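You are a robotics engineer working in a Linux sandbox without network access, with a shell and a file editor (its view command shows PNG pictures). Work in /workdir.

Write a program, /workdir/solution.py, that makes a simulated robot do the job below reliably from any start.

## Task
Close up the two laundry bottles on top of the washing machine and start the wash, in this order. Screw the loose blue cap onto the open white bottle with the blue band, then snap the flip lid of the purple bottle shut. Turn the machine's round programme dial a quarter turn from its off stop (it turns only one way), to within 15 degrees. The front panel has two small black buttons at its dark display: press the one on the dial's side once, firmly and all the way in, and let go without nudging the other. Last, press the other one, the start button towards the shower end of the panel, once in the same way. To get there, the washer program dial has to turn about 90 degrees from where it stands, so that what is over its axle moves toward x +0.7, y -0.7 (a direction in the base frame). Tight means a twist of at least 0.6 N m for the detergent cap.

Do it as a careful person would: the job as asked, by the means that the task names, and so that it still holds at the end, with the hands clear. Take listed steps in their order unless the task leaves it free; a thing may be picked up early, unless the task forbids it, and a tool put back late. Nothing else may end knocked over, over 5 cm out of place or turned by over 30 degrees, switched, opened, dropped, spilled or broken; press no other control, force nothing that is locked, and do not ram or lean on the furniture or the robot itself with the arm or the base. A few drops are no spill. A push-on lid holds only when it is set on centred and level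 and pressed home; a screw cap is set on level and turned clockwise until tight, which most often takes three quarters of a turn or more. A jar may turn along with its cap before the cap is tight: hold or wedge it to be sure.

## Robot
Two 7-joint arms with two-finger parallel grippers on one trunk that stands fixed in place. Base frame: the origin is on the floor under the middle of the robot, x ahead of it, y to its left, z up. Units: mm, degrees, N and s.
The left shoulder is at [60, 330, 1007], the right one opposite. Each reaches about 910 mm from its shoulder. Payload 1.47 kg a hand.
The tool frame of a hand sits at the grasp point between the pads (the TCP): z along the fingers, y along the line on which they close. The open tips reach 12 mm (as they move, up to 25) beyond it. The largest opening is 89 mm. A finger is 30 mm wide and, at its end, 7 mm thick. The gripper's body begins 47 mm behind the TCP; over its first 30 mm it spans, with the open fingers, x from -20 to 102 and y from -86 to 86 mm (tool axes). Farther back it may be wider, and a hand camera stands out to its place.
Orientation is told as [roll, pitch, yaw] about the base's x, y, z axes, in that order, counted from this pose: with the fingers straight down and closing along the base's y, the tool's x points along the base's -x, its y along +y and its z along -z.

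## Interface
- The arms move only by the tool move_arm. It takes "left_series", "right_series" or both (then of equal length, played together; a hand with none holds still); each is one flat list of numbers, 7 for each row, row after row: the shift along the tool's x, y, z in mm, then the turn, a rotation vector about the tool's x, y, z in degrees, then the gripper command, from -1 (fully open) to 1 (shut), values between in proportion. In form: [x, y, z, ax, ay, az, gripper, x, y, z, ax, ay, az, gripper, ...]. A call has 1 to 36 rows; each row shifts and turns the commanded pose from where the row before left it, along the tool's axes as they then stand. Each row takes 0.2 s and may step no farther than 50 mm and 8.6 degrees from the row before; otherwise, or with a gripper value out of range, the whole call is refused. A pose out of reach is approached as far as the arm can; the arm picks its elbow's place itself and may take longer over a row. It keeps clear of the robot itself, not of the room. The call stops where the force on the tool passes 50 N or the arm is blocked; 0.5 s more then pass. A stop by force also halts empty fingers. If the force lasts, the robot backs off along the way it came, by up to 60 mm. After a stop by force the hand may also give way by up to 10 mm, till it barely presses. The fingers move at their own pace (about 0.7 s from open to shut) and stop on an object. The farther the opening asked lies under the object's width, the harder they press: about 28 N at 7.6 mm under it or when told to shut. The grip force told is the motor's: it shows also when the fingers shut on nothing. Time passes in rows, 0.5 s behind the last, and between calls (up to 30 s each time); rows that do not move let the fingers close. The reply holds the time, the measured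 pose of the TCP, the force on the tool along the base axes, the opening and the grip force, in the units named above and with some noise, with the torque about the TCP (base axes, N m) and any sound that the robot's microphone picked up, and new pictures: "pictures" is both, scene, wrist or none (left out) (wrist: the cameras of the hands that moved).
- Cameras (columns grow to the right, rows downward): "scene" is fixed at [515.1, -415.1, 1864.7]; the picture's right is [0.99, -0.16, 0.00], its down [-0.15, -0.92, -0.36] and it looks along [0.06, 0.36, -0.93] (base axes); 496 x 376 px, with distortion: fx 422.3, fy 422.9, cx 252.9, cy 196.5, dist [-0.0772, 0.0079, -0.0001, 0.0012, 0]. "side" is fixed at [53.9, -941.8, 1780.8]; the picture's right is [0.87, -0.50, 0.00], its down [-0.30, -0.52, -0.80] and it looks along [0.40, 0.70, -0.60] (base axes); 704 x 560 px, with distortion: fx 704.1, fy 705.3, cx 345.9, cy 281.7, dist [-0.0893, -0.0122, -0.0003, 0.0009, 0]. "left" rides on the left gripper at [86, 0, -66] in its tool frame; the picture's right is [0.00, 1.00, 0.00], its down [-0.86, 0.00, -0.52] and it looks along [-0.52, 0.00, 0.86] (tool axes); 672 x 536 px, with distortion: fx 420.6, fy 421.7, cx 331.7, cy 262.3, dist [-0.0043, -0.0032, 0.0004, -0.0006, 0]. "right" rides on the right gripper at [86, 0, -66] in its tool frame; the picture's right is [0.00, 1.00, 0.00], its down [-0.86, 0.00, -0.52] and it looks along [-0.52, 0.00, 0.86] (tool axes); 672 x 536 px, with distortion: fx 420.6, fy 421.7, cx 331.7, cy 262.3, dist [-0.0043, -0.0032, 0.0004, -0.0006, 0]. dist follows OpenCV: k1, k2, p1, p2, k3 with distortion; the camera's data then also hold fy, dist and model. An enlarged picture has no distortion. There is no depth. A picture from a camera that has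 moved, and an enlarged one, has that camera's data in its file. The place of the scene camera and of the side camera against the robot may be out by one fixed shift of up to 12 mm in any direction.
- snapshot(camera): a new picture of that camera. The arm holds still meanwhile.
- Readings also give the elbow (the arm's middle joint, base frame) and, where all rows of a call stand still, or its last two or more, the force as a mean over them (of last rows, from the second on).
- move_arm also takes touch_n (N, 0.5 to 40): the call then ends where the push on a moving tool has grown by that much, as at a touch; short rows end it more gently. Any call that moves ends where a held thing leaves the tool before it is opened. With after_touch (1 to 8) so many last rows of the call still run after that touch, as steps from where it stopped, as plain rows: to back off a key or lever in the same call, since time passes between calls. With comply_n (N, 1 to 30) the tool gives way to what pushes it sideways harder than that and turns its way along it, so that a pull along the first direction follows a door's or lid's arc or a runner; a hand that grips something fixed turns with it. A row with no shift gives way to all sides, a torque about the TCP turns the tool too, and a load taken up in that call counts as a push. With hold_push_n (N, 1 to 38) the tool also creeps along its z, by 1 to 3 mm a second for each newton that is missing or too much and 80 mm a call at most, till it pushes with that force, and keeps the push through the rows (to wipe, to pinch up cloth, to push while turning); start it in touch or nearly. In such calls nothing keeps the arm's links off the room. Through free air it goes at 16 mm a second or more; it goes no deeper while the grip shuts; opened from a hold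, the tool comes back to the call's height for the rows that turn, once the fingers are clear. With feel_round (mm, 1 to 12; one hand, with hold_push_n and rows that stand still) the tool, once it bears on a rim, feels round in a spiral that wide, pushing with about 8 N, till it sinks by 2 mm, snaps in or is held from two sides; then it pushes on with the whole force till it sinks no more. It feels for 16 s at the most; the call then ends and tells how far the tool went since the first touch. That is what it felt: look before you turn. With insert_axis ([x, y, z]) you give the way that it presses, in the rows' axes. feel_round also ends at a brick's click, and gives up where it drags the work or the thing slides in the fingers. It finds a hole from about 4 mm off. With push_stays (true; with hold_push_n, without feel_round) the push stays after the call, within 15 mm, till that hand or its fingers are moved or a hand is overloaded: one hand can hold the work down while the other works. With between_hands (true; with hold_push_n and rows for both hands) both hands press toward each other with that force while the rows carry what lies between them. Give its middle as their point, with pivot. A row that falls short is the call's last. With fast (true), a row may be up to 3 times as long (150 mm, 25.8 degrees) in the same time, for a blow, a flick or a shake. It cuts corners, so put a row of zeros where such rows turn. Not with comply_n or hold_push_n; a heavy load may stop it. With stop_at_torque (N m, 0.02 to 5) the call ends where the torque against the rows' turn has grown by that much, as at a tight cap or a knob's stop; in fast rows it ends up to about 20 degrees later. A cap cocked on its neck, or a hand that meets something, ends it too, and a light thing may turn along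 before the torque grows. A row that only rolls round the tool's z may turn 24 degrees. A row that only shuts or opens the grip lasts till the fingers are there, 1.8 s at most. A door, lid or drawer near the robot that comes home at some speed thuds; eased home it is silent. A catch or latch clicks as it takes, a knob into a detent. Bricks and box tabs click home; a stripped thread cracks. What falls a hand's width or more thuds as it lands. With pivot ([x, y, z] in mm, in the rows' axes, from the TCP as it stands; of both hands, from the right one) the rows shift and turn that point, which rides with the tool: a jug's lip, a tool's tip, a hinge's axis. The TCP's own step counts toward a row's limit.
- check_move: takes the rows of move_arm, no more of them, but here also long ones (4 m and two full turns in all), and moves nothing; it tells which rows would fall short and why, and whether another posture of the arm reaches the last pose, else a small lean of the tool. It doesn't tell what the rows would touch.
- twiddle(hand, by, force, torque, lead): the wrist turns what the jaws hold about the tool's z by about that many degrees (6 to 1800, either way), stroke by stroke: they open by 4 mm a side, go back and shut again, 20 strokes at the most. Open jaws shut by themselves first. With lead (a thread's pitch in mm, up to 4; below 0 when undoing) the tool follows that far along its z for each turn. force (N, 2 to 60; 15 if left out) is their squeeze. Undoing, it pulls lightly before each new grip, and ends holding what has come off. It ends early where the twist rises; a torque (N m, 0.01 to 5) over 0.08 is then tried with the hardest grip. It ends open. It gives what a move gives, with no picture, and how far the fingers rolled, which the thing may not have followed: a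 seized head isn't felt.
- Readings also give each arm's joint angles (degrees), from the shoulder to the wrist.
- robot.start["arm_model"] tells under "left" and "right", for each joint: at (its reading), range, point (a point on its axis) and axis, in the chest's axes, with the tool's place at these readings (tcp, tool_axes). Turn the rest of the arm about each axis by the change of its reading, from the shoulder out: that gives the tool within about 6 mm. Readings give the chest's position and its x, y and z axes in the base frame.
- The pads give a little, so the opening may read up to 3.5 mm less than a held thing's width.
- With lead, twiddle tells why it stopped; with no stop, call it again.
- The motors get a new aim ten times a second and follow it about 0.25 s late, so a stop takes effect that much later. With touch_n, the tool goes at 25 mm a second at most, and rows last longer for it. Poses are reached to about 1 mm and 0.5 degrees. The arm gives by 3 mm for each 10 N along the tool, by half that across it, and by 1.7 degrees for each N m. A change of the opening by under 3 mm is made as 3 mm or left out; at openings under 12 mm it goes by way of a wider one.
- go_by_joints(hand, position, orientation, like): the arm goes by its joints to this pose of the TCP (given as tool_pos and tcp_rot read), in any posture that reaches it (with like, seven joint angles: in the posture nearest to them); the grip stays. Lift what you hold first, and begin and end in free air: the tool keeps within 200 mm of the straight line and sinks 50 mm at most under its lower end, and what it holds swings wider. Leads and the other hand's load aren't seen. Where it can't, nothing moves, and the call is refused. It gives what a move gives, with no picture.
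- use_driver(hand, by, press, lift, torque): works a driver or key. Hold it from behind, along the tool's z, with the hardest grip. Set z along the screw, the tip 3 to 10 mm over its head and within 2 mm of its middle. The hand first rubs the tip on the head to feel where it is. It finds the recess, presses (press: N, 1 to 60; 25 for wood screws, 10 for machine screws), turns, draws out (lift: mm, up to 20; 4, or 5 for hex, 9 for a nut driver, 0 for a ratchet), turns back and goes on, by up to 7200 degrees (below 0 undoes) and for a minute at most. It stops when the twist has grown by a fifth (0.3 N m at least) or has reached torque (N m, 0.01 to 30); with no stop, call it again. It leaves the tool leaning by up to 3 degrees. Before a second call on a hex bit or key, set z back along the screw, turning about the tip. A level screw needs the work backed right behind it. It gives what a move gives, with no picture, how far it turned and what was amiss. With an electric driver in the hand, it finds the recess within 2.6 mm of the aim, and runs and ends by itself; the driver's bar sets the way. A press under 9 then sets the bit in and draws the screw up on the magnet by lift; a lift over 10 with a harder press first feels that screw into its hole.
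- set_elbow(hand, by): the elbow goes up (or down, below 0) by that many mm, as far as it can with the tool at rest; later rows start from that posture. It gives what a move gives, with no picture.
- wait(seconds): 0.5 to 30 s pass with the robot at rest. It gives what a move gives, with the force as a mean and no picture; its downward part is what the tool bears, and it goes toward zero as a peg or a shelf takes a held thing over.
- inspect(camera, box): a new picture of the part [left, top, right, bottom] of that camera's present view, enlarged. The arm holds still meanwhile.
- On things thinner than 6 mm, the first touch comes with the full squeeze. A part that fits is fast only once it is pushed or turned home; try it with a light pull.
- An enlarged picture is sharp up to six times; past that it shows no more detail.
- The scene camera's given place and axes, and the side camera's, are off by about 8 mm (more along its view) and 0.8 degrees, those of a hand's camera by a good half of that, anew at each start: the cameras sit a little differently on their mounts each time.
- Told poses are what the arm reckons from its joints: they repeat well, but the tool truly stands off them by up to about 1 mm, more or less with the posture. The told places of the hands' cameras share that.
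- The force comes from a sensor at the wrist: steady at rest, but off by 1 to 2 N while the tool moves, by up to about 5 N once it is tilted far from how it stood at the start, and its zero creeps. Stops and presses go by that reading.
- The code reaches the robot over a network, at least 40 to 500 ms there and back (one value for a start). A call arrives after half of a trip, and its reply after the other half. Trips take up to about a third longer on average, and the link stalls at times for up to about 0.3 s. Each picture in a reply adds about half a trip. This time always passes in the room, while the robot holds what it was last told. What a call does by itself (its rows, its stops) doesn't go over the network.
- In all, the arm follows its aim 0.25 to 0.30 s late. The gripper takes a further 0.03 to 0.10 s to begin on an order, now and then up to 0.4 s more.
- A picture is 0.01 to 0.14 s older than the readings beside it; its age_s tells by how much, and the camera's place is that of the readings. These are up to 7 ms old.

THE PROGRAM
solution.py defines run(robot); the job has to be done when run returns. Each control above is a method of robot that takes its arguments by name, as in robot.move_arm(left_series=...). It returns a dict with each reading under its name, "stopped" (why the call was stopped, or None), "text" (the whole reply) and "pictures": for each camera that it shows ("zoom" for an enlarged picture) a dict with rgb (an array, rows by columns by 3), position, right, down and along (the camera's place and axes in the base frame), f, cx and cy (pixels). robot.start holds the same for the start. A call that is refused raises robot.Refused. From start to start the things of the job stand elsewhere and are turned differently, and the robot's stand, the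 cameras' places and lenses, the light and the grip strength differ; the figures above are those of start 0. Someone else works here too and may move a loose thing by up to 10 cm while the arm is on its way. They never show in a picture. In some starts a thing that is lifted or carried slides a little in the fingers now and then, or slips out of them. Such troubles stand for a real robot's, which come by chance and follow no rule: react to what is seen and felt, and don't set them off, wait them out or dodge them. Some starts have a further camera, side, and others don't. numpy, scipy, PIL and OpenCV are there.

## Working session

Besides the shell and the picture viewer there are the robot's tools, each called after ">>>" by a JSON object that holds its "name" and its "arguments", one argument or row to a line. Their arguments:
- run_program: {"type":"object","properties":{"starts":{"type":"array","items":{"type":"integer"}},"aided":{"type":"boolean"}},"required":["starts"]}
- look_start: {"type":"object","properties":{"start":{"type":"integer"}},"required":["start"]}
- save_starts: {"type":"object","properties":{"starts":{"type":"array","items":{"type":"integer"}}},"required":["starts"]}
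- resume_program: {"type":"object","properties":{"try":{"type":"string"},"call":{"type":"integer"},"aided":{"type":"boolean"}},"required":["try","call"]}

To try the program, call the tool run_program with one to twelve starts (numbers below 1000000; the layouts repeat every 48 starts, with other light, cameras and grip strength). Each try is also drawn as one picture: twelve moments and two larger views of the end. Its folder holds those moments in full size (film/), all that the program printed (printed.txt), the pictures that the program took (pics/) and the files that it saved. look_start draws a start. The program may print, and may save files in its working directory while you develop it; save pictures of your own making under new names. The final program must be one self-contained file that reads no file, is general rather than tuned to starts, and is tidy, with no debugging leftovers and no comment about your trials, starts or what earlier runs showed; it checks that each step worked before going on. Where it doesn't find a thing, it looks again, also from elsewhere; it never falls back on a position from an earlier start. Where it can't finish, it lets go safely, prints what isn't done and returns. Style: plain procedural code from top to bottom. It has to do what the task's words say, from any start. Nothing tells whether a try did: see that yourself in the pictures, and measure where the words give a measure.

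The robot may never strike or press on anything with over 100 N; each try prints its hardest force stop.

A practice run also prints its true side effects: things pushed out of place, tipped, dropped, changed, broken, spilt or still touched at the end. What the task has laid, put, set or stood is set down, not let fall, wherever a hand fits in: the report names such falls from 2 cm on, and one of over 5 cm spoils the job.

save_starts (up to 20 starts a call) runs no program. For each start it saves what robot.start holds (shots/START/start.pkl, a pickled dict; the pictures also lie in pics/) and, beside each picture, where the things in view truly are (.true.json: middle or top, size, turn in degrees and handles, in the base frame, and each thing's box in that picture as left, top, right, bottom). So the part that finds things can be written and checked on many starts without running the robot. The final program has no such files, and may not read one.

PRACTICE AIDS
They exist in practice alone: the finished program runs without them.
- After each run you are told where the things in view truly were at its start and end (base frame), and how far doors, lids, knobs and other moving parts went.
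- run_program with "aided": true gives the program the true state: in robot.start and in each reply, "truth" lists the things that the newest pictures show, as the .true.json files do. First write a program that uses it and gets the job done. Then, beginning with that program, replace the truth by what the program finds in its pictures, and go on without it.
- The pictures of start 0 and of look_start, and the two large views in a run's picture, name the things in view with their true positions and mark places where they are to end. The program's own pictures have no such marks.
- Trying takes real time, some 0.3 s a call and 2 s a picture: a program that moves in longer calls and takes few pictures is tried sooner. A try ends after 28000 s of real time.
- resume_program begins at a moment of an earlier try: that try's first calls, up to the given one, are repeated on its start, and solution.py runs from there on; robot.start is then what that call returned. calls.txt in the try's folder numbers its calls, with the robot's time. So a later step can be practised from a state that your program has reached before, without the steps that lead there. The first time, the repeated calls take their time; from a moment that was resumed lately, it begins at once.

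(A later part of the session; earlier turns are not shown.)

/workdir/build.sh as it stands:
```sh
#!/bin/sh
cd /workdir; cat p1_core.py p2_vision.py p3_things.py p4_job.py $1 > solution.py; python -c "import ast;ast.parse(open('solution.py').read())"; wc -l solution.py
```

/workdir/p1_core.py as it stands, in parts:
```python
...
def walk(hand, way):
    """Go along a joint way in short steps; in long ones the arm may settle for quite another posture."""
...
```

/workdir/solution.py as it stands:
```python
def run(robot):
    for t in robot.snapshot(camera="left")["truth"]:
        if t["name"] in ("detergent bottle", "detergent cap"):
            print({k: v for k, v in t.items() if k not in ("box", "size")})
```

```bash
cd /workdir && ./build.sh && awk 'length>120' solution.py; grep -nE 'open\(|pickle|truth|debug|TODO|print\(|start [0-9]|layout' solution.py; python - <<'EOF'
import ast,re
src=open('/workdir/solution.py').read(); t=ast.parse(src)
names=[n.name for n in t.body if isinstance(n,(ast.FunctionDef,ast.ClassDef))]
for n in t.body:
    if isinstance(n,ast.Assign):
        names+=[x.id for tg in n.targets for x in ast.walk(tg) if isinstance(x,ast.Name)]
    if isinstance(n,(ast.Import,ast.ImportFrom)): names+=[a.asname or a.name for a in n.names]
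print('unused:',[n for n in names if len(re.findall(r'\b'+n+r'\b',src))<2]); print('dupes:',{n for n in names if names.count(n)>1})
for f in ast.walk(t):
    if isinstance(f,ast.FunctionDef):
        st={x.id for x in ast.walk(f) if isinstance(x,ast.Name) and isinstance(x.ctx,ast.Store)}|{a.arg for a in f.args.args}
        ld={x.id for x in ast.walk(f) if isinstance(x,ast.Name) and isinstance(x.ctx,ast.Load)}
        if st-ld-{'_'}: print(f.name,st-ld-{'_'})
EOF
cat p2_vision.py; md5sum solution.py; cp solution.py final_candidate.py
```

```text
1523 solution.py
1173:            print("Trouble: the white bottle has slipped in the fingers")
1502:            print("Trouble:", trouble)
1506:            print("Trouble in letting go:", trouble)
1523:    print("Not done: " + "; ".join(undone) if undone else "All done.")
unused: []
dupes: set()


# ------------------------------------------------------------------ cameras

def view_of(picture, hand=None):
    """A picture with its camera (pose in the base frame), its colour channels and the depth of the arms in it."""
    pose = shift(picture["position"])
    pose[:3, :3] = Rotation.from_matrix(np.c_[picture["right"], picture["down"], picture["along"]]).as_matrix()
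    view = SimpleNamespace(pose=pose @ now.mounts.get(hand, np.eye(4)), dist=picture.get("dist", np.zeros(5)),
                           focal=np.array([picture["f"], picture.get("fy", picture["f"])]),
                           centre=np.array([picture["cx"], picture["cy"]]))
    rgb = cv2.GaussianBlur(picture["rgb"].astype(np.float32), (0, 0), 0.7)
    grey = rgb.mean(2)
    white = np.median(rgb[grey >= np.percentile(grey, 65)], axis=0)
    red, green, blue = np.moveaxis(rgb * (white.mean() / white), 2, 0)
    level = rgb.max(2) + 25
    view.channels = {"dark": -np.sqrt(grey / 128), "red": (red - np.maximum(green, blue)) / level,
                     "blue": np.clip(np.minimum(blue - red, 2.5 * (green - red)) / level, 0, 0.4) * 2,
                     "purple": np.clip(np.minimum(red - green, (blue - green) / 1.5) / level, 0, 0.2) * 4}
    view.depth = np.full(grey.shape, 1e5, np.float32)
    spheres = [body_spheres(each, joints(each)[None], opening(each)) for each in HANDS]
    seen = placed(np.linalg.inv(view.pose) @ now.washer, np.concatenate([each[0][0] for each in spheres]))
    for centre, radius in sorted(zip(seen, np.concatenate([each[1] for each in spheres])), key=lambda s: -s[0][2]):
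        if centre[2] > 2 * radius:
            pixel = tuple(int(value) for value in pixels_of(view, centre))
            cv2.circle(view.depth, pixel, int(view.focal[0] * radius / centre[2]), float(centre[2] - radius), -1)
    return view


def pixels_of(view, seen):
    """Pixels of points that are given in the camera's own axes."""
    k1, k2, p1, p2, k3 = view.dist
    x, y = (np.clip(seen[..., axis] / np.maximum(seen[..., 2], 1.0), -1.3, 1.3) for axis in (0, 1))
    square = x * x + y * y
    swell = 1 + square * (k1 + square * (k2 + square * k3)) + 2 * p1 * y + 2 * p2 * x
    return np.stack([x * swell + p2 * square, y * swell + p1 * square], -1) * view.focal + view.centre


def from_camera(view, pose):
    return np.linalg.inv(view.pose) @ now.washer @ pose


def project(view, pose, points):
    return pixels_of(view, placed(from_camera(view, pose), points))


def eye(view, pose):
    """The camera's place in the frame of a thing."""
    return np.linalg.inv(from_camera(view, pose))[:3, 3]


def lookup(view, channel, seen):
    """The channel's values at points in the camera's axes; not a number where they are hidden or out of view."""
    column, row = np.moveaxis(np.rint(pixels_of(view, seen)).astype(int), -1, 0)
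    height, width = view.depth.shape
    inside = (column >= 3) & (column < width - 3) & (row >= 3) & (row < height - 3) & (seen[..., 2] > 20)
    column, row = column * inside, row * inside
    return np.where(inside & (view.depth[row, column] > seen[..., 2]), view.channels[channel][row, column], np.nan)


# ------------------------------------------------------------------ fitting models to pictures

def standing(places, height):
    """Upright poses from rows of x, y and turn."""
    poses = np.tile(shift((0, 0, height)), (len(places), 1, 1))
    poses[:, :2, 3] = places[:, :2]
    poses[:, :3, :3] = Rotation.from_euler("z", places[:, 2], degrees=True).as_matrix()
    return poses


def contrast(views, poses, probes):
    """How well a model fits at each pose. Each probe is a channel, points that are high in it,
    as many points that are low in it, a weight, and the side from which it shows (or None)."""
    total = np.zeros(len(poses))
    for view in views:
        frames = from_camera(view, poses).astype(np.float32)
        eyes = -np.einsum("nji,nj->ni", frames[:, :3, :3], frames[:, :3, 3])
        for channel, high, low, weight, side in probes:
            seen = np.float32([high, low])[:, None] @ frames[:, :3, :3].transpose(0, 2, 1) + frames[:, None, :3, 3]
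            steps = np.tanh(4 * np.subtract(*lookup(view, channel, seen)))
            if side is not None:
                steps *= ((eyes[:, None] - high) * side).sum(-1) > 40
            total += weight * np.nan_to_num(steps).mean(1)
    return total


def search(views, places, height, probes, spread, count=3):
    """The few best, distinct upright poses for a model near the given places (x, y, turn)."""
    def scores_at(some):
        return np.concatenate([contrast(views, standing(part, height), probes)
                               for part in np.array_split(some, 1 + len(some) // 4000)])

    scores = scores_at(places)
    best = np.argsort(-scores)[:80]
    places, scores = places[best], scores[best]
    for scale in (0.6, 0.5, 0.35, 0.25, 0.15):
        tried = places + scale * np.array(spread) * now.random.normal(size=(12, *places.shape))
        tried[0] = places
        scores = scores_at(tried.reshape(-1, 3)).reshape(12, -1)
        places, scores = tried[scores.argmax(0), np.arange(len(places))], scores.max(0)
    found = []
    for pose in standing(places[np.argsort(-scores)], height):
        if all(np.abs(placed(pose, 30 * X) - placed(other, 30 * X)).max() > 15 for other in found):
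            found.append(pose)
    return found[:count]


def line(first, last, count):
    return np.linspace(first, last, count)


def edge_along(view, pose, channel, points, inward):
    """An edge along a run of points, with the channel high on the side towards which inward leads."""
    pixels = project(view, pose, points)
    along = np.gradient(pixels, axis=0)
    normals = along[:, ::-1] * (1, -1) / (np.linalg.norm(along, axis=1, keepdims=True) + 1e-9)
    normals *= np.sign(((pixels - project(view, pose, points + inward)) * normals).sum(1, keepdims=True))
    return channel, points, normals


def silhouette(view, pose, channel, solid, behind=(), count=60):
    """The edge round a convex solid, with the channel high inside, but for the parts that overlap other solids."""
    pixels = project(view, pose, solid)
    hull = cv2.convexHull(pixels.astype(np.float32), returnPoints=False)[:, 0]
    hull = np.r_[hull, hull[0]]
    length = np.r_[0, np.cumsum(np.linalg.norm(np.diff(pixels[hull], axis=0), axis=1))]
    points = np.stack([np.interp(np.linspace(0, length[-1], count, endpoint=False), length, column)
                       for column in solid[hull].T], 1)
    _, points, normals = edge_along(view, pose, channel, points, 0.05 * (solid.mean(0) - points))
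    free = np.ones(count, bool)
    for other in behind:
        border = cv2.convexHull(project(view, pose, other).astype(np.float32))
        free &= [cv2.pointPolygonTest(border, tuple(pixel), True) < -3 for pixel in project(view, pose, points)]
    return channel, points[free], normals[free]


def find_edges(view, pose, channel, points, normals, reach):
    """Look across an edge, up to reach pixels each way, for the steepest fall of the channel.
    Returns the points in view, their normals, the edge's pixels and whether it is distinct there."""
    visible = ~np.isnan(lookup(view, channel, placed(from_camera(view, pose), points)))
    points, normals, offsets = points[visible], normals[visible], np.arange(-reach - 1, reach + 1.1, 0.25)
    across = project(view, pose, points)[:, None] + offsets[:, None] * normals[:, None]
    values = map_coordinates(view.channels[channel], [across[..., 1], across[..., 0]], order=1, mode="nearest")
    fall, offsets = values[:, :-8] - values[:, 8:], offsets[4:-4]
    peak = (fall * np.exp(-0.7 * (offsets / reach) ** 2)).argmax(1)
    height = fall[np.arange(len(peak)), peak]
    weights = np.clip(fall - 0.6 * height[:, None], 0, None) * (np.abs(offsets - offsets[peak, None]) <= 2) + 1e-9
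    offset = (weights * offsets).sum(1) / weights.sum(1)
    return points, normals, project(view, pose, points) + offset[:, None] * normals, height > 0.035


def align(view, pose, outline, doubt, reach, least_seen=0.3):
    """Move a model till its outline lies on the edges in a view. doubt tells how far off it may be in each of its
    three shifts and three turns, reach how far (mm) to look. Returns the pose and the share of the outline
    in view that was met; at least the part least_seen of the outline counts as in view."""
    def moved(values):
        change = shift(values[:3] * doubt[:3])
        change[:3, :3] = Rotation.from_rotvec(values[3:6] * doubt[3:], degrees=True).as_matrix()
        return pose @ change

    def misses(values):
        return ((project(view, moved(values), points) - pixels) * normals).sum(1) + 0.3 * values[6]

    values = np.zeros(7)
    for part in (1, 0.6, 0.3, 0.15, 0):
        guess = moved(values)
        edges, camera = outline(view, guess), eye(view, guess)
        distance = np.median(np.concatenate([[300], *(np.linalg.norm(edge[1] - camera, axis=1) for edge in edges)]))
        found = [find_edges(view, guess, *edge, np.clip(part * reach * view.focal[0] / distance, 2.5, 50))
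                 for edge in edges]
        points, normals, pixels, distinct = (np.concatenate(column) for column in zip(*found))
        values = least_squares(lambda v: np.r_[np.arctan(misses(v)[distinct] / (1 + 4 * part)), v], values, ftol=1e-4).x
    met = distinct & (np.abs(misses(values)) < 1.6)
    return moved(values), met.sum() / max(len(met), least_seen * sum(len(edge[1]) for edge in edges), 20)


# ------------------------------------------------------------------ the hands' cameras and the washer

def calibrate(hand, picture):
    """Find how a hand's camera really sits on its mount, from its open fingers wherever they had a bright ground."""
    now.brightest[hand] = np.maximum(now.brightest.get(hand, 0), picture["rgb"].mean(2, np.float32))
    view = view_of(picture)
    view.pose, view.depth = now.washer, np.full(view.depth.shape, np.inf)
    view.channels = {"dark": -cv2.GaussianBlur(now.brightest[hand], (0, 0), 0.3) / 400}
    runs = [(line(first, last, count) * (1, side, 1), (5, 47 * side, -5))
            for side in (1, -1) for first, last, count in FINGER_EDGES]
    runs = [(placed(np.linalg.inv(MOUNT), run), placed(np.linalg.inv(MOUNT), middle)) for run, middle in runs]

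    def outline(_, pose):
        return [edge_along(view, pose, "dark", run, 0.05 * (middle - run)) for run, middle in runs]

    probes = [("dark", points - np.c_[normals, np.zeros(len(points))] * 1.5,
               points + np.c_[normals, np.zeros(len(points))] * 1.5, len(points), None)
              for _, points, normals in outline(view, np.eye(4))]
    guesses = np.array([shift(each) for each in np.mgrid[-18:19:2, -18:19:2, -30:31:3].reshape(3, -1).T])
    rough = guesses[contrast([view], guesses, probes).argmax()]
    pose, met = align(view, rough, outline, (2.2, 2.2, 5, 0.28, 0.28, 0.28), 3)
    if met > now.mount_fit[hand]:
        now.mounts[hand], now.mount_fit[hand] = np.linalg.inv(pose), met


def snapshot(hand):
    picture = call("snapshot", camera=hand)["pictures"][hand]
    if now.mount_fit[hand] < 0.97 and opening(hand) > FULL_OPENING - 0.6:
        calibrate(hand, picture)
    return view_of(picture, hand)


def display_sides(count):
    (left, right), (low, high) = DISPLAY
    return [(line((left, 0, low + 4), (left, 0, high - 4), count // 2), X),
            (line((right, 0, low + 4), (right, 0, high - 4), count // 2), -X),
            (line((left + 4, 0, low), (right - 4, 0, low), count), Z),
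            (line((left + 4, 0, high), (right - 4, 0, high), count), -Z)]


def top_sides(count):
    left, right = TOP_SIDES
    return [(line((left, 20, TOP), (left, TOP_DEPTH - 30, TOP), count), X),
            (line((right, 20, TOP), (right, TOP_DEPTH - 30, TOP), count), -X),
            (line((left + 20, 0, TOP), (right - 20, 0, TOP), 2 * count), Y)]


def washer_probes(gap):
    """The top is brighter than what lies round it; the display and the door's ring are darker."""
    spokes = ring(np.zeros(3), 1, X, Z, 10)
    return [("dark", np.concatenate([run - gap * inward for run, inward in top_sides(4)]),
             np.concatenate([run + gap * inward for run, inward in top_sides(4)]), 1.5, None),
            ("dark", np.concatenate([run + gap * inward for run, inward in display_sides(4)]),
             np.concatenate([run - min(gap, 12) * inward for run, inward in display_sides(4)]), 0.7, -Y),
            ("dark", (0, -38, 495) + 200 * spokes, (0, -45, 495) + 165 * spokes, 0.5, -Y)]


def display_outline(view, pose):
    return [edge_along(view, pose, "dark", run, inward) for run, inward in display_sides(20)]


def panel_outline(view, pose):
    """The display, and the far half of the dial's rim; its near half mirrors the room."""
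    dial = np.concatenate([ring(DIAL + depth * Y, radius, X, Z) for depth, radius in DIAL_SECTIONS])
    channel, points, normals = silhouette(view, pose, "dark", dial, count=80)
    far = (points - DIAL) @ unit((eye(view, pose) - DIAL) * (1, 0, 1)) < 0
    return [(channel, points[far], normals[far]), *display_outline(view, pose)]


def washer_outline(view, pose):
    sides = [edge_along(view, pose, "dark", run, -inward) for run, inward in top_sides(20)[:2]]
    return sides + (display_outline(view, pose) if eye(view, pose)[1] < -100 else [])


def find_washer(views):
    """Returns the washer's pose in the present frame and how well it fits."""
    x, y, facing = np.mgrid[200:1000:40, -800:801:40, 0:360:8].reshape(3, -1)
    in_front = y * np.cos(np.radians(facing)) - x * np.sin(np.radians(facing)) > 100
    places = np.c_[x, y, facing][in_front & (np.hypot(x, y) < 1000)].astype(float)
    rough = search(views, places, 0, washer_probes(25), (40, 40, 8), 12)
    places = np.array([(pose[0, 3], pose[1, 3], np.degrees(np.arctan2(pose[1, 0], pose[0, 0]))) for pose in rough])
    pose = search(views, np.repeat(places, 6, 0), 0, washer_probes(9), (14, 14, 2.5), 1)[0]
    return pose, contrast(views, pose[None], washer_probes(9))[0]
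0454c7d01e859b5f2f716ca42c528f4d  solution.py
```

>>> {"name": "run_program", "arguments": {
  "starts": [100849,153700,206553,259403,312252,365102,417952,470801,523652,576503,629352,682202]
}}

```text
start 100849: the program ran to its end; ended at 357 s after 191 calls; force stops 0; side effects: none; picture: runs/036_start100849/film.png
truly, at the start (base frame, mm): detergent bottle middle [617.0, 168.0, 945.0], turned -83.0 degrees; wool wash flip lid middle [772.0, -62.0, 1098.0], turned to 120.0 degrees (shut 0.0, open 150.0); washer program dial middle [554.0, -149.0, 783.0], turned to 0.0 degrees (shut 0.0, open 310.0); washer temperature button middle [660.0, -233.0, 758.0], slid to -0.0 (shut 0.0, open 3.0); washer start button middle [740.0, -313.0, 758.0], slid to -0.0 (shut 0.0, open 3.0)
truly, at the end (base frame, mm): detergent bottle middle [618.0, 168.0, 945.0], turned -84.0 degrees; wool wash flip lid middle [749.0, -85.0, 1087.0], turned to -0.0 degrees (shut 0.0, open 150.0); washer program dial middle [554.0, -149.0, 783.0], turned to 88.9 degrees (shut 0.0, open 310.0); washer temperature button middle [660.0, -233.0, 758.0], slid to -0.0 (shut 0.0, open 3.0); washer start button middle [740.0, -313.0, 758.0], slid to -0.0 (shut 0.0, open 3.0); detergent cap middle [618.0, 168.0, 1032.0], turned -37.0 degrees; toilet roll middle [792.0, 241.0, 1027.0], turned -41.0 degrees; toilet roll middle [786.0, 247.0, 1172.0], turned -72.0 degrees; wool wash middle [750.0, -85.0, 966.0], turned -45.0 degrees; toilet roll middle [703.0, 334.0, 929.0], turned -135.0 degrees; toilet roll middle [795.0, 247.0, 929.0], turned -88.0 degrees; toilet roll middle [879.0, 163.0, 1027.0], turned 53.0 degrees; toilet roll middle [889.0, 153.0, 1172.0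], turned -25.0 degrees; detergent drawer middle [479.0, 75.0, 764.0], slid to 0.0 (shut 0.0, open 170.0); toilet roll middle [874.0, 161.0, 929.0], turned 6.0 degrees; toilet roll middle [957.0, 77.0, 1027.0], turned 147.0 degrees
truly, parts that move: wool wash flip lid turns from 0 (shut) to 150 (open) degrees: 120 at the start, -0 to 120 on the way, -0 at the end; washer program dial turns from 0 (shut) to 310 (open) degrees: 0 at the start, 0 to 89 on the way, 88.9 at the end; washer temperature button slides from 0 (shut) to 3 (open) mm: -0 at the start, -0 to 2.9 on the way, -0 at the end; washer start button slides from 0 (shut) to 3 (open) mm: -0 at the start, -0 to 2.9 on the way, -0 at the end; detergent drawer slides from 0 (shut) to 170 (open) mm: 0 at the start, 0 to 0 on the way, 0 at the end; left tall cabinet door turns from 0 (shut) to 105 (open) degrees: 0 at the start, 0 to 0 on the way, 0 at the end; washer door turns from 0 (shut) to 125 (open) degrees: 0 at the start, 0 to 0 on the way, 0 at the end
All done.

start 153700: the program ran to its end; ended at 301 s after 166 calls; force stops 0; side effects: none; picture: runs/036_start153700/film.png
truly, at the start (base frame, mm): detergent bottle middle [635.0, 85.0, 945.0], turned 100.0 degrees; wool wash flip lid middle [772.0, -62.0, 1098.0], turned to 120.0 degrees (shut 0.0, open 150.0); washer program dial middle [554.0, -149.0, 783.0], turned to 0.0 degrees (shut 0.0, open 310.0); washer temperature button middle [660.0, -233.0, 758.0], slid to -0.0 (shut 0.0, open 3.0); washer start button middle [740.0, -313.0, 758.0], slid to -0.0 (shut 0.0, open 3.0); toilet roll middle [786.0, 247.0, 1172.0], turned -72.0 degrees; detergent cap middle [601.0, -35.0, 861.0], turned -135.0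 degrees; wool wash middle [750.0, -85.0, 966.0], turned -45.0 degrees; toilet roll middle [792.0, 241.0, 1027.0], turned -41.0 degrees; toilet roll middle [889.0, 153.0, 1172.0], turned -25.0 degrees
truly, at the end (base frame, mm): detergent bottle middle [636.0, 82.0, 945.0], turned 100.0 degrees; wool wash flip lid middle [749.0, -85.0, 1087.0], turned to -0.0 degrees (shut 0.0, open 150.0); washer program dial middle [554.0, -149.0, 783.0], turned to 90.3 degrees (shut 0.0, open 310.0); washer temperature button middle [660.0, -233.0, 758.0], slid to -0.0 (shut 0.0, open 3.0); washer start button middle [740.0, -313.0, 758.0], slid to -0.0 (shut 0.0, open 3.0); detergent cap middle [636.0, 82.0, 1032.0], turned -105.0 degrees; wool wash middle [750.0, -85.0, 967.0], turned -45.0 degrees; toilet roll middle [792.0, 241.0, 1027.0], turned -41.0 degrees; toilet roll middle [786.0, 247.0, 1172.0], turned -72.0 degrees; toilet roll middle [879.0, 163.0, 1027.0], turned 53.0 degrees; detergent drawer middle [479.0, 75.0, 764.0], slid to 0.0 (shut 0.0, open 170.0); toilet roll middle [795.0, 247.0, 929.0], turned -88.0 degrees; toilet roll middle [889.0, 153.0, 1172.0], turned -25.0 degrees; toilet roll middle [874.0, 161.0, 929.0], turned 6.0 degrees; toilet roll middle [703.0, 334.0, 929.0], turned -135.0 degrees; jar lid middle [901.0, -89.0, 991.0], turned -135.0 degrees
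truly, parts that move: wool wash flip lid turns from 0 (shut) to 150 (open) degrees: 120 at the start, -0 to 120 on the way, -0 at the end; washer program dial turns from 0 (shut) to 310 (open) degrees: 0 at the start, 0 to 90.3 on the way, 90.3 at the end; washer temperature button slides from 0 (shut) to 3 (open) mm: -0 at the start, -0 to 2.9 on the way, -0 at the end; washer start button slides from 0 (shut) to 3 (open) mm: -0 at the start, -0 to 2.9 on the way, -0 at the end; detergent drawer slides from 0 (shut) to 170 (open) mm: 0 at the start, 0 to 0 on the way, 0 at the end; washer door turns from 0 (shut) to 125 (open) degrees: 0 at the start, 0 to 0 on the way, 0 at the end
All done.

start 206553: the program ran to its end; ended at 315 s after 162 calls; force stops 0; side effects: none; picture: runs/036_start206553/film.png
truly, at the start (base frame, mm): detergent bottle middle [604.0, 243.0, 945.0], turned 54.0 degrees; wool wash flip lid middle [808.0, -27.0, 1098.0], turned to 120.0 degrees (shut 0.0, open 150.0); washer program dial middle [589.0, -113.0, 783.0], turned to 0.0 degrees (shut 0.0, open 310.0); washer temperature button middle [696.0, -198.0, 758.0], slid to -0.0 (shut 0.0, open 3.0); washer start button middle [776.0, -278.0, 758.0], slid to -0.0 (shut 0.0, open 3.0)
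truly, at the end (base frame, mm): detergent bottle middle [605.0, 242.0, 945.0], turned 53.0 degrees; wool wash flip lid middle [785.0, -50.0, 1087.0], turned to -0.0 degrees (shut 0.0, open 150.0); washer program dial middle [589.0, -113.0, 783.0], turned to 89.2 degrees (shut 0.0, open 310.0); washer temperature button middle [696.0, -198.0, 758.0], slid to -0.0 (shut 0.0, open 3.0); washer start button middle [776.0, -278.0, 758.0], slid to -0.0 (shut 0.0, open 3.0); wool wash middle [785.0, -49.0, 966.0], turned -45.0 degrees; toilet roll middle [925.0, 188.0, 1172.0], turned -25.0 degrees; detergent cap middle [605.0, 242.0, 1032.0], turned -85.0 degrees; jar lid middle [936.0, -54.0, 991.0], turned -135.0 degrees; toilet roll middle [821.0, 282.0, 1172.0], turned -72.0 degrees; toilet roll middle [914.0, 199.0, 1027.0], turned 53.0 degrees; toilet roll middle [827.0, 276.0, 1027.0], turned -41.0 degrees; toilet roll middle [992.0, 113.0, 1027.0], turned 147.0 degrees; scent bead jar middle [936.0, -54.0, 917.0], turned -135.0 degrees; toilet roll middle [909.0, 197.0, 929.0], turned 6.0 degrees; washer door middle [598.0, -106.0, 495.0], turned to 0.0 degrees (shut 0.0, open 125.0)
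truly, parts that move: wool wash flip lid turns from 0 (shut) to 150 (open) degrees: 120 at the start, -0 to 120 on the way, -0 at the end; washer program dial turns from 0 (shut) to 310 (open) degrees: 0 at the start, 0 to 89.3 on the way, 89.2 at the end; washer temperature button slides from 0 (shut) to 3 (open) mm: -0 at the start, -0 to 2.9 on the way, -0 at the end; washer start button slides from 0 (shut) to 3 (open) mm: -0 at the start, -0 to 2.9 on the way, -0 at the end; detergent drawer slides from 0 (shut) to 170 (open) mm: 0 at the start, 0 to 0 on the way, 0 at the end; left tall cabinet door turns from 0 (shut) to 105 (open) degrees: 0 at the start, 0 to 0 on the way, 0 at the end; washer door turns from 0 (shut) to 125 (open) degrees: 0 at the start, 0 to 0 on the way, 0 at the end
All done.

start 259403: the program ran to its end; ended at 265 s after 147 calls; force stops 0; side effects: none; picture: runs/036_start259403/film.png
truly, at the start (base frame, mm): detergent bottle middle [516.0, 102.0, 945.0], turned -30.0 degrees; wool wash flip lid middle [808.0, -97.0, 1098.0], turned to 120.0 degrees (shut 0.0, open 150.0); washer program dial middle [589.0, -184.0, 783.0], turned to 0.0 degrees (shut 0.0, open 310.0); washer temperature button middle [696.0, -269.0, 758.0], slid to -0.0 (shut 0.0, open 3.0); washer start button middle [776.0, -348.0, 758.0], slid to -0.0 (shut 0.0, open 3.0)
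truly, at the end (base frame, mm): detergent bottle middle [516.0, 102.0, 945.0], turned -34.0 degrees; wool wash flip lid middle [785.0, -120.0, 1087.0], turned to -0.0 degrees (shut 0.0, open 150.0); washer program dial middle [589.0, -184.0, 783.0], turned to 89.1 degrees (shut 0.0, open 310.0); washer temperature button middle [696.0, -269.0, 758.0], slid to -0.0 (shut 0.0, open 3.0); washer start button middle [776.0, -348.0, 758.0], slid to -0.0 (shut 0.0, open 3.0); wool wash middle [785.0, -120.0, 967.0], turned -45.0 degrees; washer door middle [598.0, -177.0, 495.0], turned to 0.0 degrees (shut 0.0, open 125.0); scent bead jar middle [936.0, -124.0, 917.0], turned -135.0 degrees
truly, parts that move: wool wash flip lid turns from 0 (shut) to 150 (open) degrees: 120 at the start, -0 to 120 on the way, -0 at the end; washer program dial turns from 0 (shut) to 310 (open) degrees: 0 at the start, 0 to 89.1 on the way, 89.1 at the end; washer temperature button slides from 0 (shut) to 3 (open) mm: -0 at the start, -0 to 2.9 on the way, -0 at the end; washer start button slides from 0 (shut) to 3 (open) mm: -0 at the start, -0 to 2.9 on the way, -0 at the end; detergent drawer slides from 0 (shut) to 170 (open) mm: 0 at the start, 0 to 0 on the way, 0 at the end; washer door turns from 0 (shut) to 125 (open) degrees: 0 at the start, 0 to 0 on the way, 0 at the end
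All done.

start 312252: the program ran to its end; ended at 345 s after 200 calls; force stops 0; side effects: none; picture: runs/036_start312252/film.png
truly, at the start (base frame, mm): detergent bottle middle [810.0, 115.0, 945.0], turned -45.0 degrees; wool wash flip lid middle [843.0, -62.0, 1098.0], turned to 120.0 degrees (shut 0.0, open 150.0); washer program dial middle [625.0, -149.0, 783.0], turned to 0.0 degrees (shut 0.0, open 310.0); washer temperature button middle [731.0, -233.0, 758.0], slid to -0.0 (shut 0.0, open 3.0); washer start button middle [811.0, -313.0, 758.0], slid to -0.0 (shut 0.0, open 3.0); half flush button middle [473.0, 850.0, 1014.0], slid to -0.0 (shut 0.0, open 6.0)
truly, at the end (base frame, mm): detergent bottle middle [792.0, 95.0, 945.0], turned -48.0 degrees; wool wash flip lid middle [820.0, -85.0, 1087.0], turned to -0.0 degrees (shut 0.0, open 150.0); washer program dial middle [625.0, -149.0, 783.0], turned to 89.7 degrees (shut 0.0, open 310.0); washer temperature button middle [731.0, -233.0, 758.0], slid to -0.0 (shut 0.0, open 3.0); washer start button middle [811.0, -313.0, 758.0], slid to -0.0 (shut 0.0, open 3.0); wool wash middle [820.0, -85.0, 967.0], turned -45.0 degrees; washer door middle [634.0, -142.0, 495.0], turned to 0.0 degrees (shut 0.0, open 125.0); scent bead jar middle [972.0, -89.0, 917.0], turned -135.0 degrees
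truly, parts that move: wool wash flip lid turns from 0 (shut) to 150 (open) degrees: 120 at the start, -0 to 120 on the way, -0 at the end; washer program dial turns from 0 (shut) to 310 (open) degrees: 0 at the start, 0 to 89.7 on the way, 89.7 at the end; washer temperature button slides from 0 (shut) to 3 (open) mm: -0 at the start, -0 to 2.9 on the way, -0 at the end; washer start button slides from 0 (shut) to 3 (open) mm: -0 at the start, -0 to 2.8 on the way, -0 at the end; half flush button slides from 0 (shut) to 6 (open) mm: -0 at the start, -0 to -0 on the way, -0 at the end; detergent drawer slides from 0 (shut) to 170 (open) mm: 0 at the start, 0 to 0 on the way, 0 at the end; washer door turns from 0 (shut) to 125 (open) degrees: 0 at the start, 0 to 0 on the way, 0 at the end
All done.

start 365102: the program ran to its end; ended at 225 s after 124 calls; force stops 0; side effects: none; picture: runs/036_start365102/film.png
truly, at the start (base frame, mm): detergent bottle middle [504.0, 40.0, 945.0], turned 19.0 degrees; wool wash flip lid middle [737.0, -97.0, 1098.0], turned to 120.0 degrees (shut 0.0, open 150.0); washer program dial middle [519.0, -184.0, 783.0], turned to 0.0 degrees (shut 0.0, open 310.0); washer temperature button middle [625.0, -269.0, 758.0], slid to -0.0 (shut 0.0, open 3.0); washer start button middle [705.0, -348.0, 758.0], slid to -0.0 (shut 0.0, open 3.0); toilet roll middle [750.0, 212.0, 1172.0], turned -72.0 degrees; detergent cap middle [566.0, -71.0, 861.0], turned -135.0 degrees; wool wash middle [714.0, -120.0, 966.0], turned -45.0 degrees; toilet roll middle [757.0, 205.0, 1027.0], turned -41.0 degrees; toilet roll middle [854.0, 117.0, 1172.0], turned -25.0 degrees; toilet roll middle [844.0, 128.0, 1027.0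], turned 53.0 degrees; left tall cabinet door middle [667.0, 184.0, 1586.0], turned to 0.0 degrees (shut 0.0, open 105.0)
truly, at the end (base frame, mm): detergent bottle middle [502.0, 39.0, 945.0], turned 17.0 degrees; wool wash flip lid middle [714.0, -120.0, 1087.0], turned to -0.0 degrees (shut 0.0, open 150.0); washer program dial middle [519.0, -184.0, 783.0], turned to 89.7 degrees (shut 0.0, open 310.0); washer temperature button middle [625.0, -269.0, 758.0], slid to -0.0 (shut 0.0, open 3.0); washer start button middle [705.0, -348.0, 758.0], slid to -0.0 (shut 0.0, open 3.0); detergent cap middle [502.0, 39.0, 1032.0], turned -121.0 degrees; wool wash middle [714.0, -120.0, 967.0], turned -45.0 degrees; toilet roll middle [854.0, 117.0, 1172.0], turned -25.0 degrees; jar lid middle [866.0, -124.0, 991.0], turned -135.0 degrees; toilet roll middle [750.0, 212.0, 1172.0], turned -72.0 degrees; toilet roll middle [844.0, 128.0, 1027.0], turned 53.0 degrees; toilet roll middle [921.0, 42.0, 1027.0], turned 147.0 degrees; toilet roll middle [757.0, 205.0, 1027.0], turned -41.0 degrees; scent bead jar middle [866.0, -124.0, 917.0], turned -135.0 degrees; toilet roll middle [839.0, 126.0, 929.0], turned 6.0 degrees; washer door middle [527.0, -177.0, 495.0], turned to 0.0 degrees (shut 0.0, open 125.0)
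truly, parts that move: wool wash flip lid turns from 0 (shut) to 150 (open) degrees: 120 at the start, -0 to 120 on the way, -0 at the end; washer program dial turns from 0 (shut) to 310 (open) degrees: 0 at the start, 0 to 89.7 on the way, 89.7 at the end; washer temperature button slides from 0 (shut) to 3 (open) mm: -0 at the start, -0 to 2.9 on the way, -0 at the end; washer start button slides from 0 (shut) to 3 (open) mm: -0 at the start, -0 to 2.9 on the way, -0 at the end; left tall cabinet door turns from 0 (shut) to 105 (open) degrees: 0 at the start, 0 to 0 on the way, 0 at the end; detergent drawer slides from 0 (shut) to 170 (open) mm: 0 at the start, 0 to 0 on the way, 0 at the end; washer door turns from 0 (shut) to 125 (open) degrees: 0 at the start, 0 to 0 on the way, 0 at the end
All done.

start 417952: the program ran to its end; ended at 255 s after 140 calls; force stops 0; side effects: none; picture: runs/036_start417952/film.png
truly, at the start (base frame, mm): detergent bottle middle [648.0, 262.0, 945.0], turned 4.0 degrees; wool wash flip lid middle [843.0, 9.0, 1098.0], turned to 120.0 degrees (shut 0.0, open 150.0); washer program dial middle [625.0, -78.0, 783.0], turned to 0.0 degrees (shut 0.0, open 310.0); washer temperature button middle [731.0, -162.0, 758.0], slid to -0.0 (shut 0.0, open 3.0); washer start button middle [811.0, -242.0, 758.0], slid to -0.0 (shut 0.0, open 3.0)
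truly, at the end (base frame, mm): detergent bottle middle [618.0, 247.0, 945.0], turned 4.0 degrees; wool wash flip lid middle [820.0, -14.0, 1087.0], turned to -0.0 degrees (shut 0.0, open 150.0); washer program dial middle [625.0, -78.0, 783.0], turned to 89.1 degrees (shut 0.0, open 310.0); washer temperature button middle [731.0, -162.0, 758.0], slid to -0.0 (shut 0.0, open 3.0); washer start button middle [811.0, -242.0, 758.0], slid to -0.0 (shut 0.0, open 3.0); wool wash middle [820.0, -14.0, 967.0], turned -45.0 degrees; detergent cap middle [618.0, 247.0, 1032.0], turned -96.0 degrees; toilet roll middle [960.0, 223.0, 1172.0], turned -25.0 degrees; jar lid middle [972.0, -18.0, 991.0], turned -135.0 degrees; toilet roll middle [856.0, 318.0, 1172.0], turned -72.0 degrees; toilet roll middle [950.0, 234.0, 1027.0], turned 53.0 degrees; toilet roll middle [863.0, 311.0, 1027.0], turned -41.0 degrees; toilet roll middle [1027.0, 148.0, 1027.0], turned 147.0 degrees; scent bead jar middle [972.0, -18.0, 917.0], turned -135.0 degrees; toilet roll middle [945.0, 232.0, 929.0], turned 6.0 degrees; washer door middle [634.0, -71.0, 495.0], turned to 0.0 degrees (shut 0.0, open 125.0)
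truly, parts that move: wool wash flip lid turns from 0 (shut) to 150 (open) degrees: 120 at the start, -0 to 120 on the way, -0 at the end; washer program dial turns from 0 (shut) to 310 (open) degrees: 0 at the start, 0 to 89.1 on the way, 89.1 at the end; washer temperature button slides from 0 (shut) to 3 (open) mm: -0 at the start, -0 to 2.9 on the way, -0 at the end; washer start button slides from 0 (shut) to 3 (open) mm: -0 at the start, -0 to 2.9 on the way, -0 at the end; detergent drawer slides from 0 (shut) to 170 (open) mm: 0 at the start, 0 to 0 on the way, 0 at the end; washer door turns from 0 (shut) to 125 (open) degrees: 0 at the start, 0 to 0 on the way, 0 at the end
All done.

start 470801: the program ran to its end; ended at 304 s after 132 calls; force stops 0; side effects: none; picture: runs/036_start470801/film.png
truly, at the start (base frame, mm): detergent bottle middle [575.0, 108.0, 945.0], turned 101.0 degrees; wool wash flip lid middle [808.0, -27.0, 1098.0], turned to 120.0 degrees (shut 0.0, open 150.0); washer program dial middle [589.0, -113.0, 783.0], turned to 0.0 degrees (shut 0.0, open 310.0); washer temperature button middle [696.0, -198.0, 758.0], slid to -0.0 (shut 0.0, open 3.0); washer start button middle [776.0, -278.0, 758.0], slid to -0.0 (shut 0.0, open 3.0)
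truly, at the end (base frame, mm): detergent bottle middle [574.0, 108.0, 945.0], turned 102.0 degrees; wool wash flip lid middle [785.0, -50.0, 1087.0], turned to -0.0 degrees (shut 0.0, open 150.0); washer program dial middle [589.0, -113.0, 783.0], turned to 91.0 degrees (shut 0.0, open 310.0); washer temperature button middle [696.0, -198.0, 758.0], slid to -0.0 (shut 0.0, open 3.0); washer start button middle [776.0, -278.0, 758.0], slid to -0.0 (shut 0.0, open 3.0); detergent cap middle [574.0, 108.0, 1032.0], turned -141.0 degrees; wool wash middle [785.0, -49.0, 967.0], turned -45.0 degrees; toilet roll middle [925.0, 188.0, 1172.0], turned -25.0 degrees; jar lid middle [936.0, -54.0, 991.0], turned -135.0 degrees; toilet roll middle [821.0, 282.0, 1172.0], turned -72.0 degrees; toilet roll middle [914.0, 199.0, 1027.0], turned 53.0 degrees; toilet roll middle [827.0, 276.0, 1027.0], turned -41.0 degrees; toilet roll middle [992.0, 113.0, 1027.0], turned 147.0 degrees; scent bead jar middle [936.0, -54.0, 917.0], turned -135.0 degrees; toilet roll middle [909.0, 197.0, 929.0], turned 6.0 degrees; washer door middle [598.0, -106.0, 495.0], turned to 0.0 degrees (shut 0.0, open 125.0)
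truly, parts that move: wool wash flip lid turns from 0 (shut) to 150 (open) degrees: 120 at the start, -0 to 120 on the way, -0 at the end; washer program dial turns from 0 (shut) to 310 (open) degrees: 0 at the start, 0 to 91 on the way, 91 at the end; washer temperature button slides from 0 (shut) to 3 (open) mm: -0 at the start, -0 to 2.8 on the way, -0 at the end; washer start button slides from 0 (shut) to 3 (open) mm: -0 at the start, -0 to 2.9 on the way, -0 at the end; detergent drawer slides from 0 (shut) to 170 (open) mm: 0 at the start, 0 to 0 on the way, 0 at the end; washer door turns from 0 (shut) to 125 (open) degrees: 0 at the start, 0 to 0 on the way, 0 at the end
All done.

start 523652: the program ran to its end; ended at 356 s after 181 calls; force stops 0; side effects: none; picture: runs/036_start523652/film.png
truly, at the start (base frame, mm): detergent bottle middle [702.0, 253.0, 945.0], turned -49.0 degrees; wool wash flip lid middle [843.0, 9.0, 1098.0], turned to 120.0 degrees (shut 0.0, open 150.0); washer program dial middle [625.0, -78.0, 783.0], turned to 0.0 degrees (shut 0.0, open 310.0); washer temperature button middle [731.0, -162.0, 758.0], slid to -0.0 (shut 0.0, open 3.0); washer start button middle [811.0, -242.0, 758.0], slid to -0.0 (shut 0.0, open 3.0); half flush button middle [473.0, 921.0, 1014.0], slid to -0.0 (shut 0.0, open 6.0)
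truly, at the end (base frame, mm): detergent bottle middle [699.0, 256.0, 945.0], turned -50.0 degrees; wool wash flip lid middle [820.0, -14.0, 1087.0], turned to -0.0 degrees (shut 0.0, open 150.0); washer program dial middle [625.0, -78.0, 783.0], turned to 89.8 degrees (shut 0.0, open 310.0); washer temperature button middle [731.0, -162.0, 758.0], slid to -0.0 (shut 0.0, open 3.0); washer start button middle [811.0, -242.0, 758.0], slid to -0.0 (shut 0.0, open 3.0); wool wash middle [820.0, -14.0, 967.0], turned -45.0 degrees; washer door middle [634.0, -71.0, 495.0], turned to 0.0 degrees (shut 0.0, open 125.0); scent bead jar middle [972.0, -18.0, 917.0], turned -135.0 degrees
truly, parts that move: wool wash flip lid turns from 0 (shut) to 150 (open) degrees: 120 at the start, -0 to 120 on the way, -0 at the end; washer program dial turns from 0 (shut) to 310 (open) degrees: 0 at the start, 0 to 89.8 on the way, 89.8 at the end; washer temperature button slides from 0 (shut) to 3 (open) mm: -0 at the start, -0 to 2.9 on the way, -0 at the end; washer start button slides from 0 (shut) to 3 (open) mm: -0 at the start, -0 to 3 on the way, -0 at the end; half flush button slides from 0 (shut) to 6 (open) mm: -0 at the start, -0 to -0 on the way, -0 at the end; detergent drawer slides from 0 (shut) to 170 (open) mm: 0 at the start, 0 to 0 on the way, 0 at the end; washer door turns from 0 (shut) to 125 (open) degrees: 0 at the start, 0 to 0 on the way, 0 at the end
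All done.

start 576503: the program ran to its end; ended at 332 s after 158 calls; force stops 0; side effects: none; picture: runs/036_start576503/film.png
truly, at the start (base frame, mm): detergent bottle middle [655.0, 188.0, 945.0], turned -94.0 degrees; wool wash flip lid middle [808.0, -27.0, 1098.0], turned to 120.0 degrees (shut 0.0, open 150.0); washer program dial middle [589.0, -113.0, 783.0], turned to 0.0 degrees (shut 0.0, open 310.0); washer temperature button middle [696.0, -198.0, 758.0], slid to -0.0 (shut 0.0, open 3.0); washer start button middle [776.0, -278.0, 758.0], slid to -0.0 (shut 0.0, open 3.0); half flush button middle [437.0, 886.0, 1014.0], slid to -0.0 (shut 0.0, open 6.0)
truly, at the end (base frame, mm): detergent bottle middle [657.0, 187.0, 945.0], turned -96.0 degrees; wool wash flip lid middle [785.0, -50.0, 1087.0], turned to -0.0 degrees (shut 0.0, open 150.0); washer program dial middle [589.0, -113.0, 783.0], turned to 90.0 degrees (shut 0.0, open 310.0); washer temperature button middle [696.0, -198.0, 758.0], slid to -0.0 (shut 0.0, open 3.0); washer start button middle [776.0, -278.0, 758.0], slid to -0.0 (shut 0.0, open 3.0); wool wash middle [785.0, -49.0, 967.0], turned -45.0 degrees; washer door middle [598.0, -106.0, 495.0], turned to 0.0 degrees (shut 0.0, open 125.0); scent bead jar middle [936.0, -54.0, 917.0], turned -135.0 degrees
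truly, parts that move: wool wash flip lid turns from 0 (shut) to 150 (open) degrees: 120 at the start, -0 to 120 on the way, -0 at the end; washer program dial turns from 0 (shut) to 310 (open) degrees: 0 at the start, 0 to 90 on the way, 90 at the end; washer temperature button slides from 0 (shut) to 3 (open) mm: -0 at the start, -0 to 2.9 on the way, -0 at the end; washer start button slides from 0 (shut) to 3 (open) mm: -0 at the start, -0 to 2.9 on the way, -0 at the end; half flush button slides from 0 (shut) to 6 (open) mm: -0 at the start, -0 to -0 on the way, -0 at the end; detergent drawer slides from 0 (shut) to 170 (open) mm: 0 at the start, 0 to 0 on the way, 0 at the end; washer door turns from 0 (shut) to 125 (open) degrees: 0 at the start, 0 to 0 on the way, 0 at the end
All done.

start 629352: the program ran to its end; ended at 285 s after 145 calls; force stops 0; side effects: none; picture: runs/036_start629352/film.png
truly, at the start (base frame, mm): detergent bottle middle [564.0, 35.0, 945.0], turned 112.0 degrees; wool wash flip lid middle [808.0, -97.0, 1098.0], turned to 120.0 degrees (shut 0.0, open 150.0); washer program dial middle [589.0, -184.0, 783.0], turned to 0.0 degrees (shut 0.0, open 310.0); washer temperature button middle [696.0, -269.0, 758.0], slid to -0.0 (shut 0.0, open 3.0); washer start button middle [776.0, -349.0, 758.0], slid to -0.0 (shut 0.0, open 3.0)
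truly, at the end (base frame, mm): detergent bottle middle [563.0, 33.0, 945.0], turned 107.0 degrees; wool wash flip lid middle [785.0, -121.0, 1087.0], turned to -0.0 degrees (shut 0.0, open 150.0); washer program dial middle [589.0, -184.0, 783.0], turned to 90.4 degrees (shut 0.0, open 310.0); washer temperature button middle [696.0, -269.0, 758.0], slid to -0.0 (shut 0.0, open 3.0); washer start button middle [776.0, -349.0, 758.0], slid to -0.0 (shut 0.0, open 3.0); detergent cap middle [563.0, 33.0, 1032.0], turned -134.0 degrees; wool wash middle [785.0, -120.0, 967.0], turned -45.0 degrees; toilet roll middle [925.0, 117.0, 1172.0], turned -25.0 degrees; jar lid middle [936.0, -124.0, 991.0], turned -135.0 degrees; toilet roll middle [821.0, 211.0, 1172.0], turned -72.0 degrees; toilet roll middle [914.0, 128.0, 1027.0], turned 53.0 degrees; toilet roll middle [827.0, 205.0, 1027.0], turned -41.0 degrees; toilet roll middle [992.0, 42.0, 1027.0], turned 147.0 degrees; scent bead jar middle [936.0, -124.0, 917.0], turned -135.0 degrees; toilet roll middle [909.0, 126.0, 929.0], turned 6.0 degrees; washer door middle [598.0, -177.0, 495.0], turned to 0.0 degrees (shut 0.0, open 125.0)
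truly, parts that move: wool wash flip lid turns from 0 (shut) to 150 (open) degrees: 120 at the start, -0 to 120 on the way, -0 at the end; washer program dial turns from 0 (shut) to 310 (open) degrees: 0 at the start, 0 to 90.4 on the way, 90.4 at the end; washer temperature button slides from 0 (shut) to 3 (open) mm: -0 at the start, -0 to 2.9 on the way, -0 at the end; washer start button slides from 0 (shut) to 3 (open) mm: -0 at the start, -0 to 2.9 on the way, -0 at the end; detergent drawer slides from 0 (shut) to 170 (open) mm: 0 at the start, 0 to 0 on the way, 0 at the end; washer door turns from 0 (shut) to 125 (open) degrees: 0 at the start, 0 to 0 on the way, 0 at the end
All done.

start 682202: the program ran to its end; ended at 318 s after 177 calls; force stops 0; side effects: none; picture: runs/036_start682202/film.png
truly, at the start (base frame, mm): detergent bottle middle [684.0, 116.0, 945.0], turned 134.0 degrees; wool wash flip lid middle [808.0, -27.0, 1098.0], turned to 120.0 degrees (shut 0.0, open 150.0); washer program dial middle [589.0, -114.0, 783.0], turned to 0.0 degrees (shut 0.0, open 310.0); washer temperature button middle [696.0, -198.0, 758.0], slid to -0.0 (shut 0.0, open 3.0); washer start button middle [776.0, -278.0, 758.0], slid to -0.0 (shut 0.0, open 3.0)
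truly, at the end (base frame, mm): detergent bottle middle [683.0, 113.0, 945.0], turned 126.0 degrees; wool wash flip lid middle [785.0, -50.0, 1087.0], turned to -0.0 degrees (shut 0.0, open 150.0); washer program dial middle [589.0, -114.0, 783.0], turned to 90.5 degrees (shut 0.0, open 310.0); washer temperature button middle [696.0, -198.0, 758.0], slid to -0.0 (shut 0.0, open 3.0); washer start button middle [776.0, -278.0, 758.0], slid to -0.0 (shut 0.0, open 3.0); detergent cap middle [683.0, 113.0, 1032.0], turned -145.0 degrees; wool wash middle [785.0, -50.0, 967.0], turned -45.0 degrees; toilet roll middle [827.0, 276.0, 1027.0], turned -41.0 degrees; toilet roll middle [821.0, 282.0, 1172.0], turned -72.0 degrees; toilet roll middle [914.0, 199.0, 1027.0], turned 53.0 degrees; toilet roll middle [831.0, 282.0, 929.0], turned -88.0 degrees; toilet roll middle [925.0, 188.0, 1172.0], turned -25.0 degrees; detergent drawer middle [514.0, 111.0, 764.0], slid to 0.0 (shut 0.0, open 170.0); toilet roll middle [909.0, 196.0, 929.0], turned 6.0 degrees; jar lid middle [936.0, -54.0, 991.0], turned -135.0 degrees; toilet roll middle [738.0, 369.0, 929.0], turned -135.0 degrees
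truly, parts that move: wool wash flip lid turns from 0 (shut) to 150 (open) degrees: 120 at the start, -0 to 120 on the way, -0 at the end; washer program dial turns from 0 (shut) to 310 (open) degrees: 0 at the start, 0 to 90.5 on the way, 90.5 at the end; washer temperature button slides from 0 (shut) to 3 (open) mm: -0 at the start, -0 to 2.9 on the way, -0 at the end; washer start button slides from 0 (shut) to 3 (open) mm: -0 at the start, -0 to 2.8 on the way, -0 at the end; detergent drawer slides from 0 (shut) to 170 (open) mm: 0 at the start, 0 to 0 on the way, 0 at the end; washer door turns from 0 (shut) to 125 (open) degrees: 0 at the start, 0 to 0 on the way, 0 at the end
All done.
```

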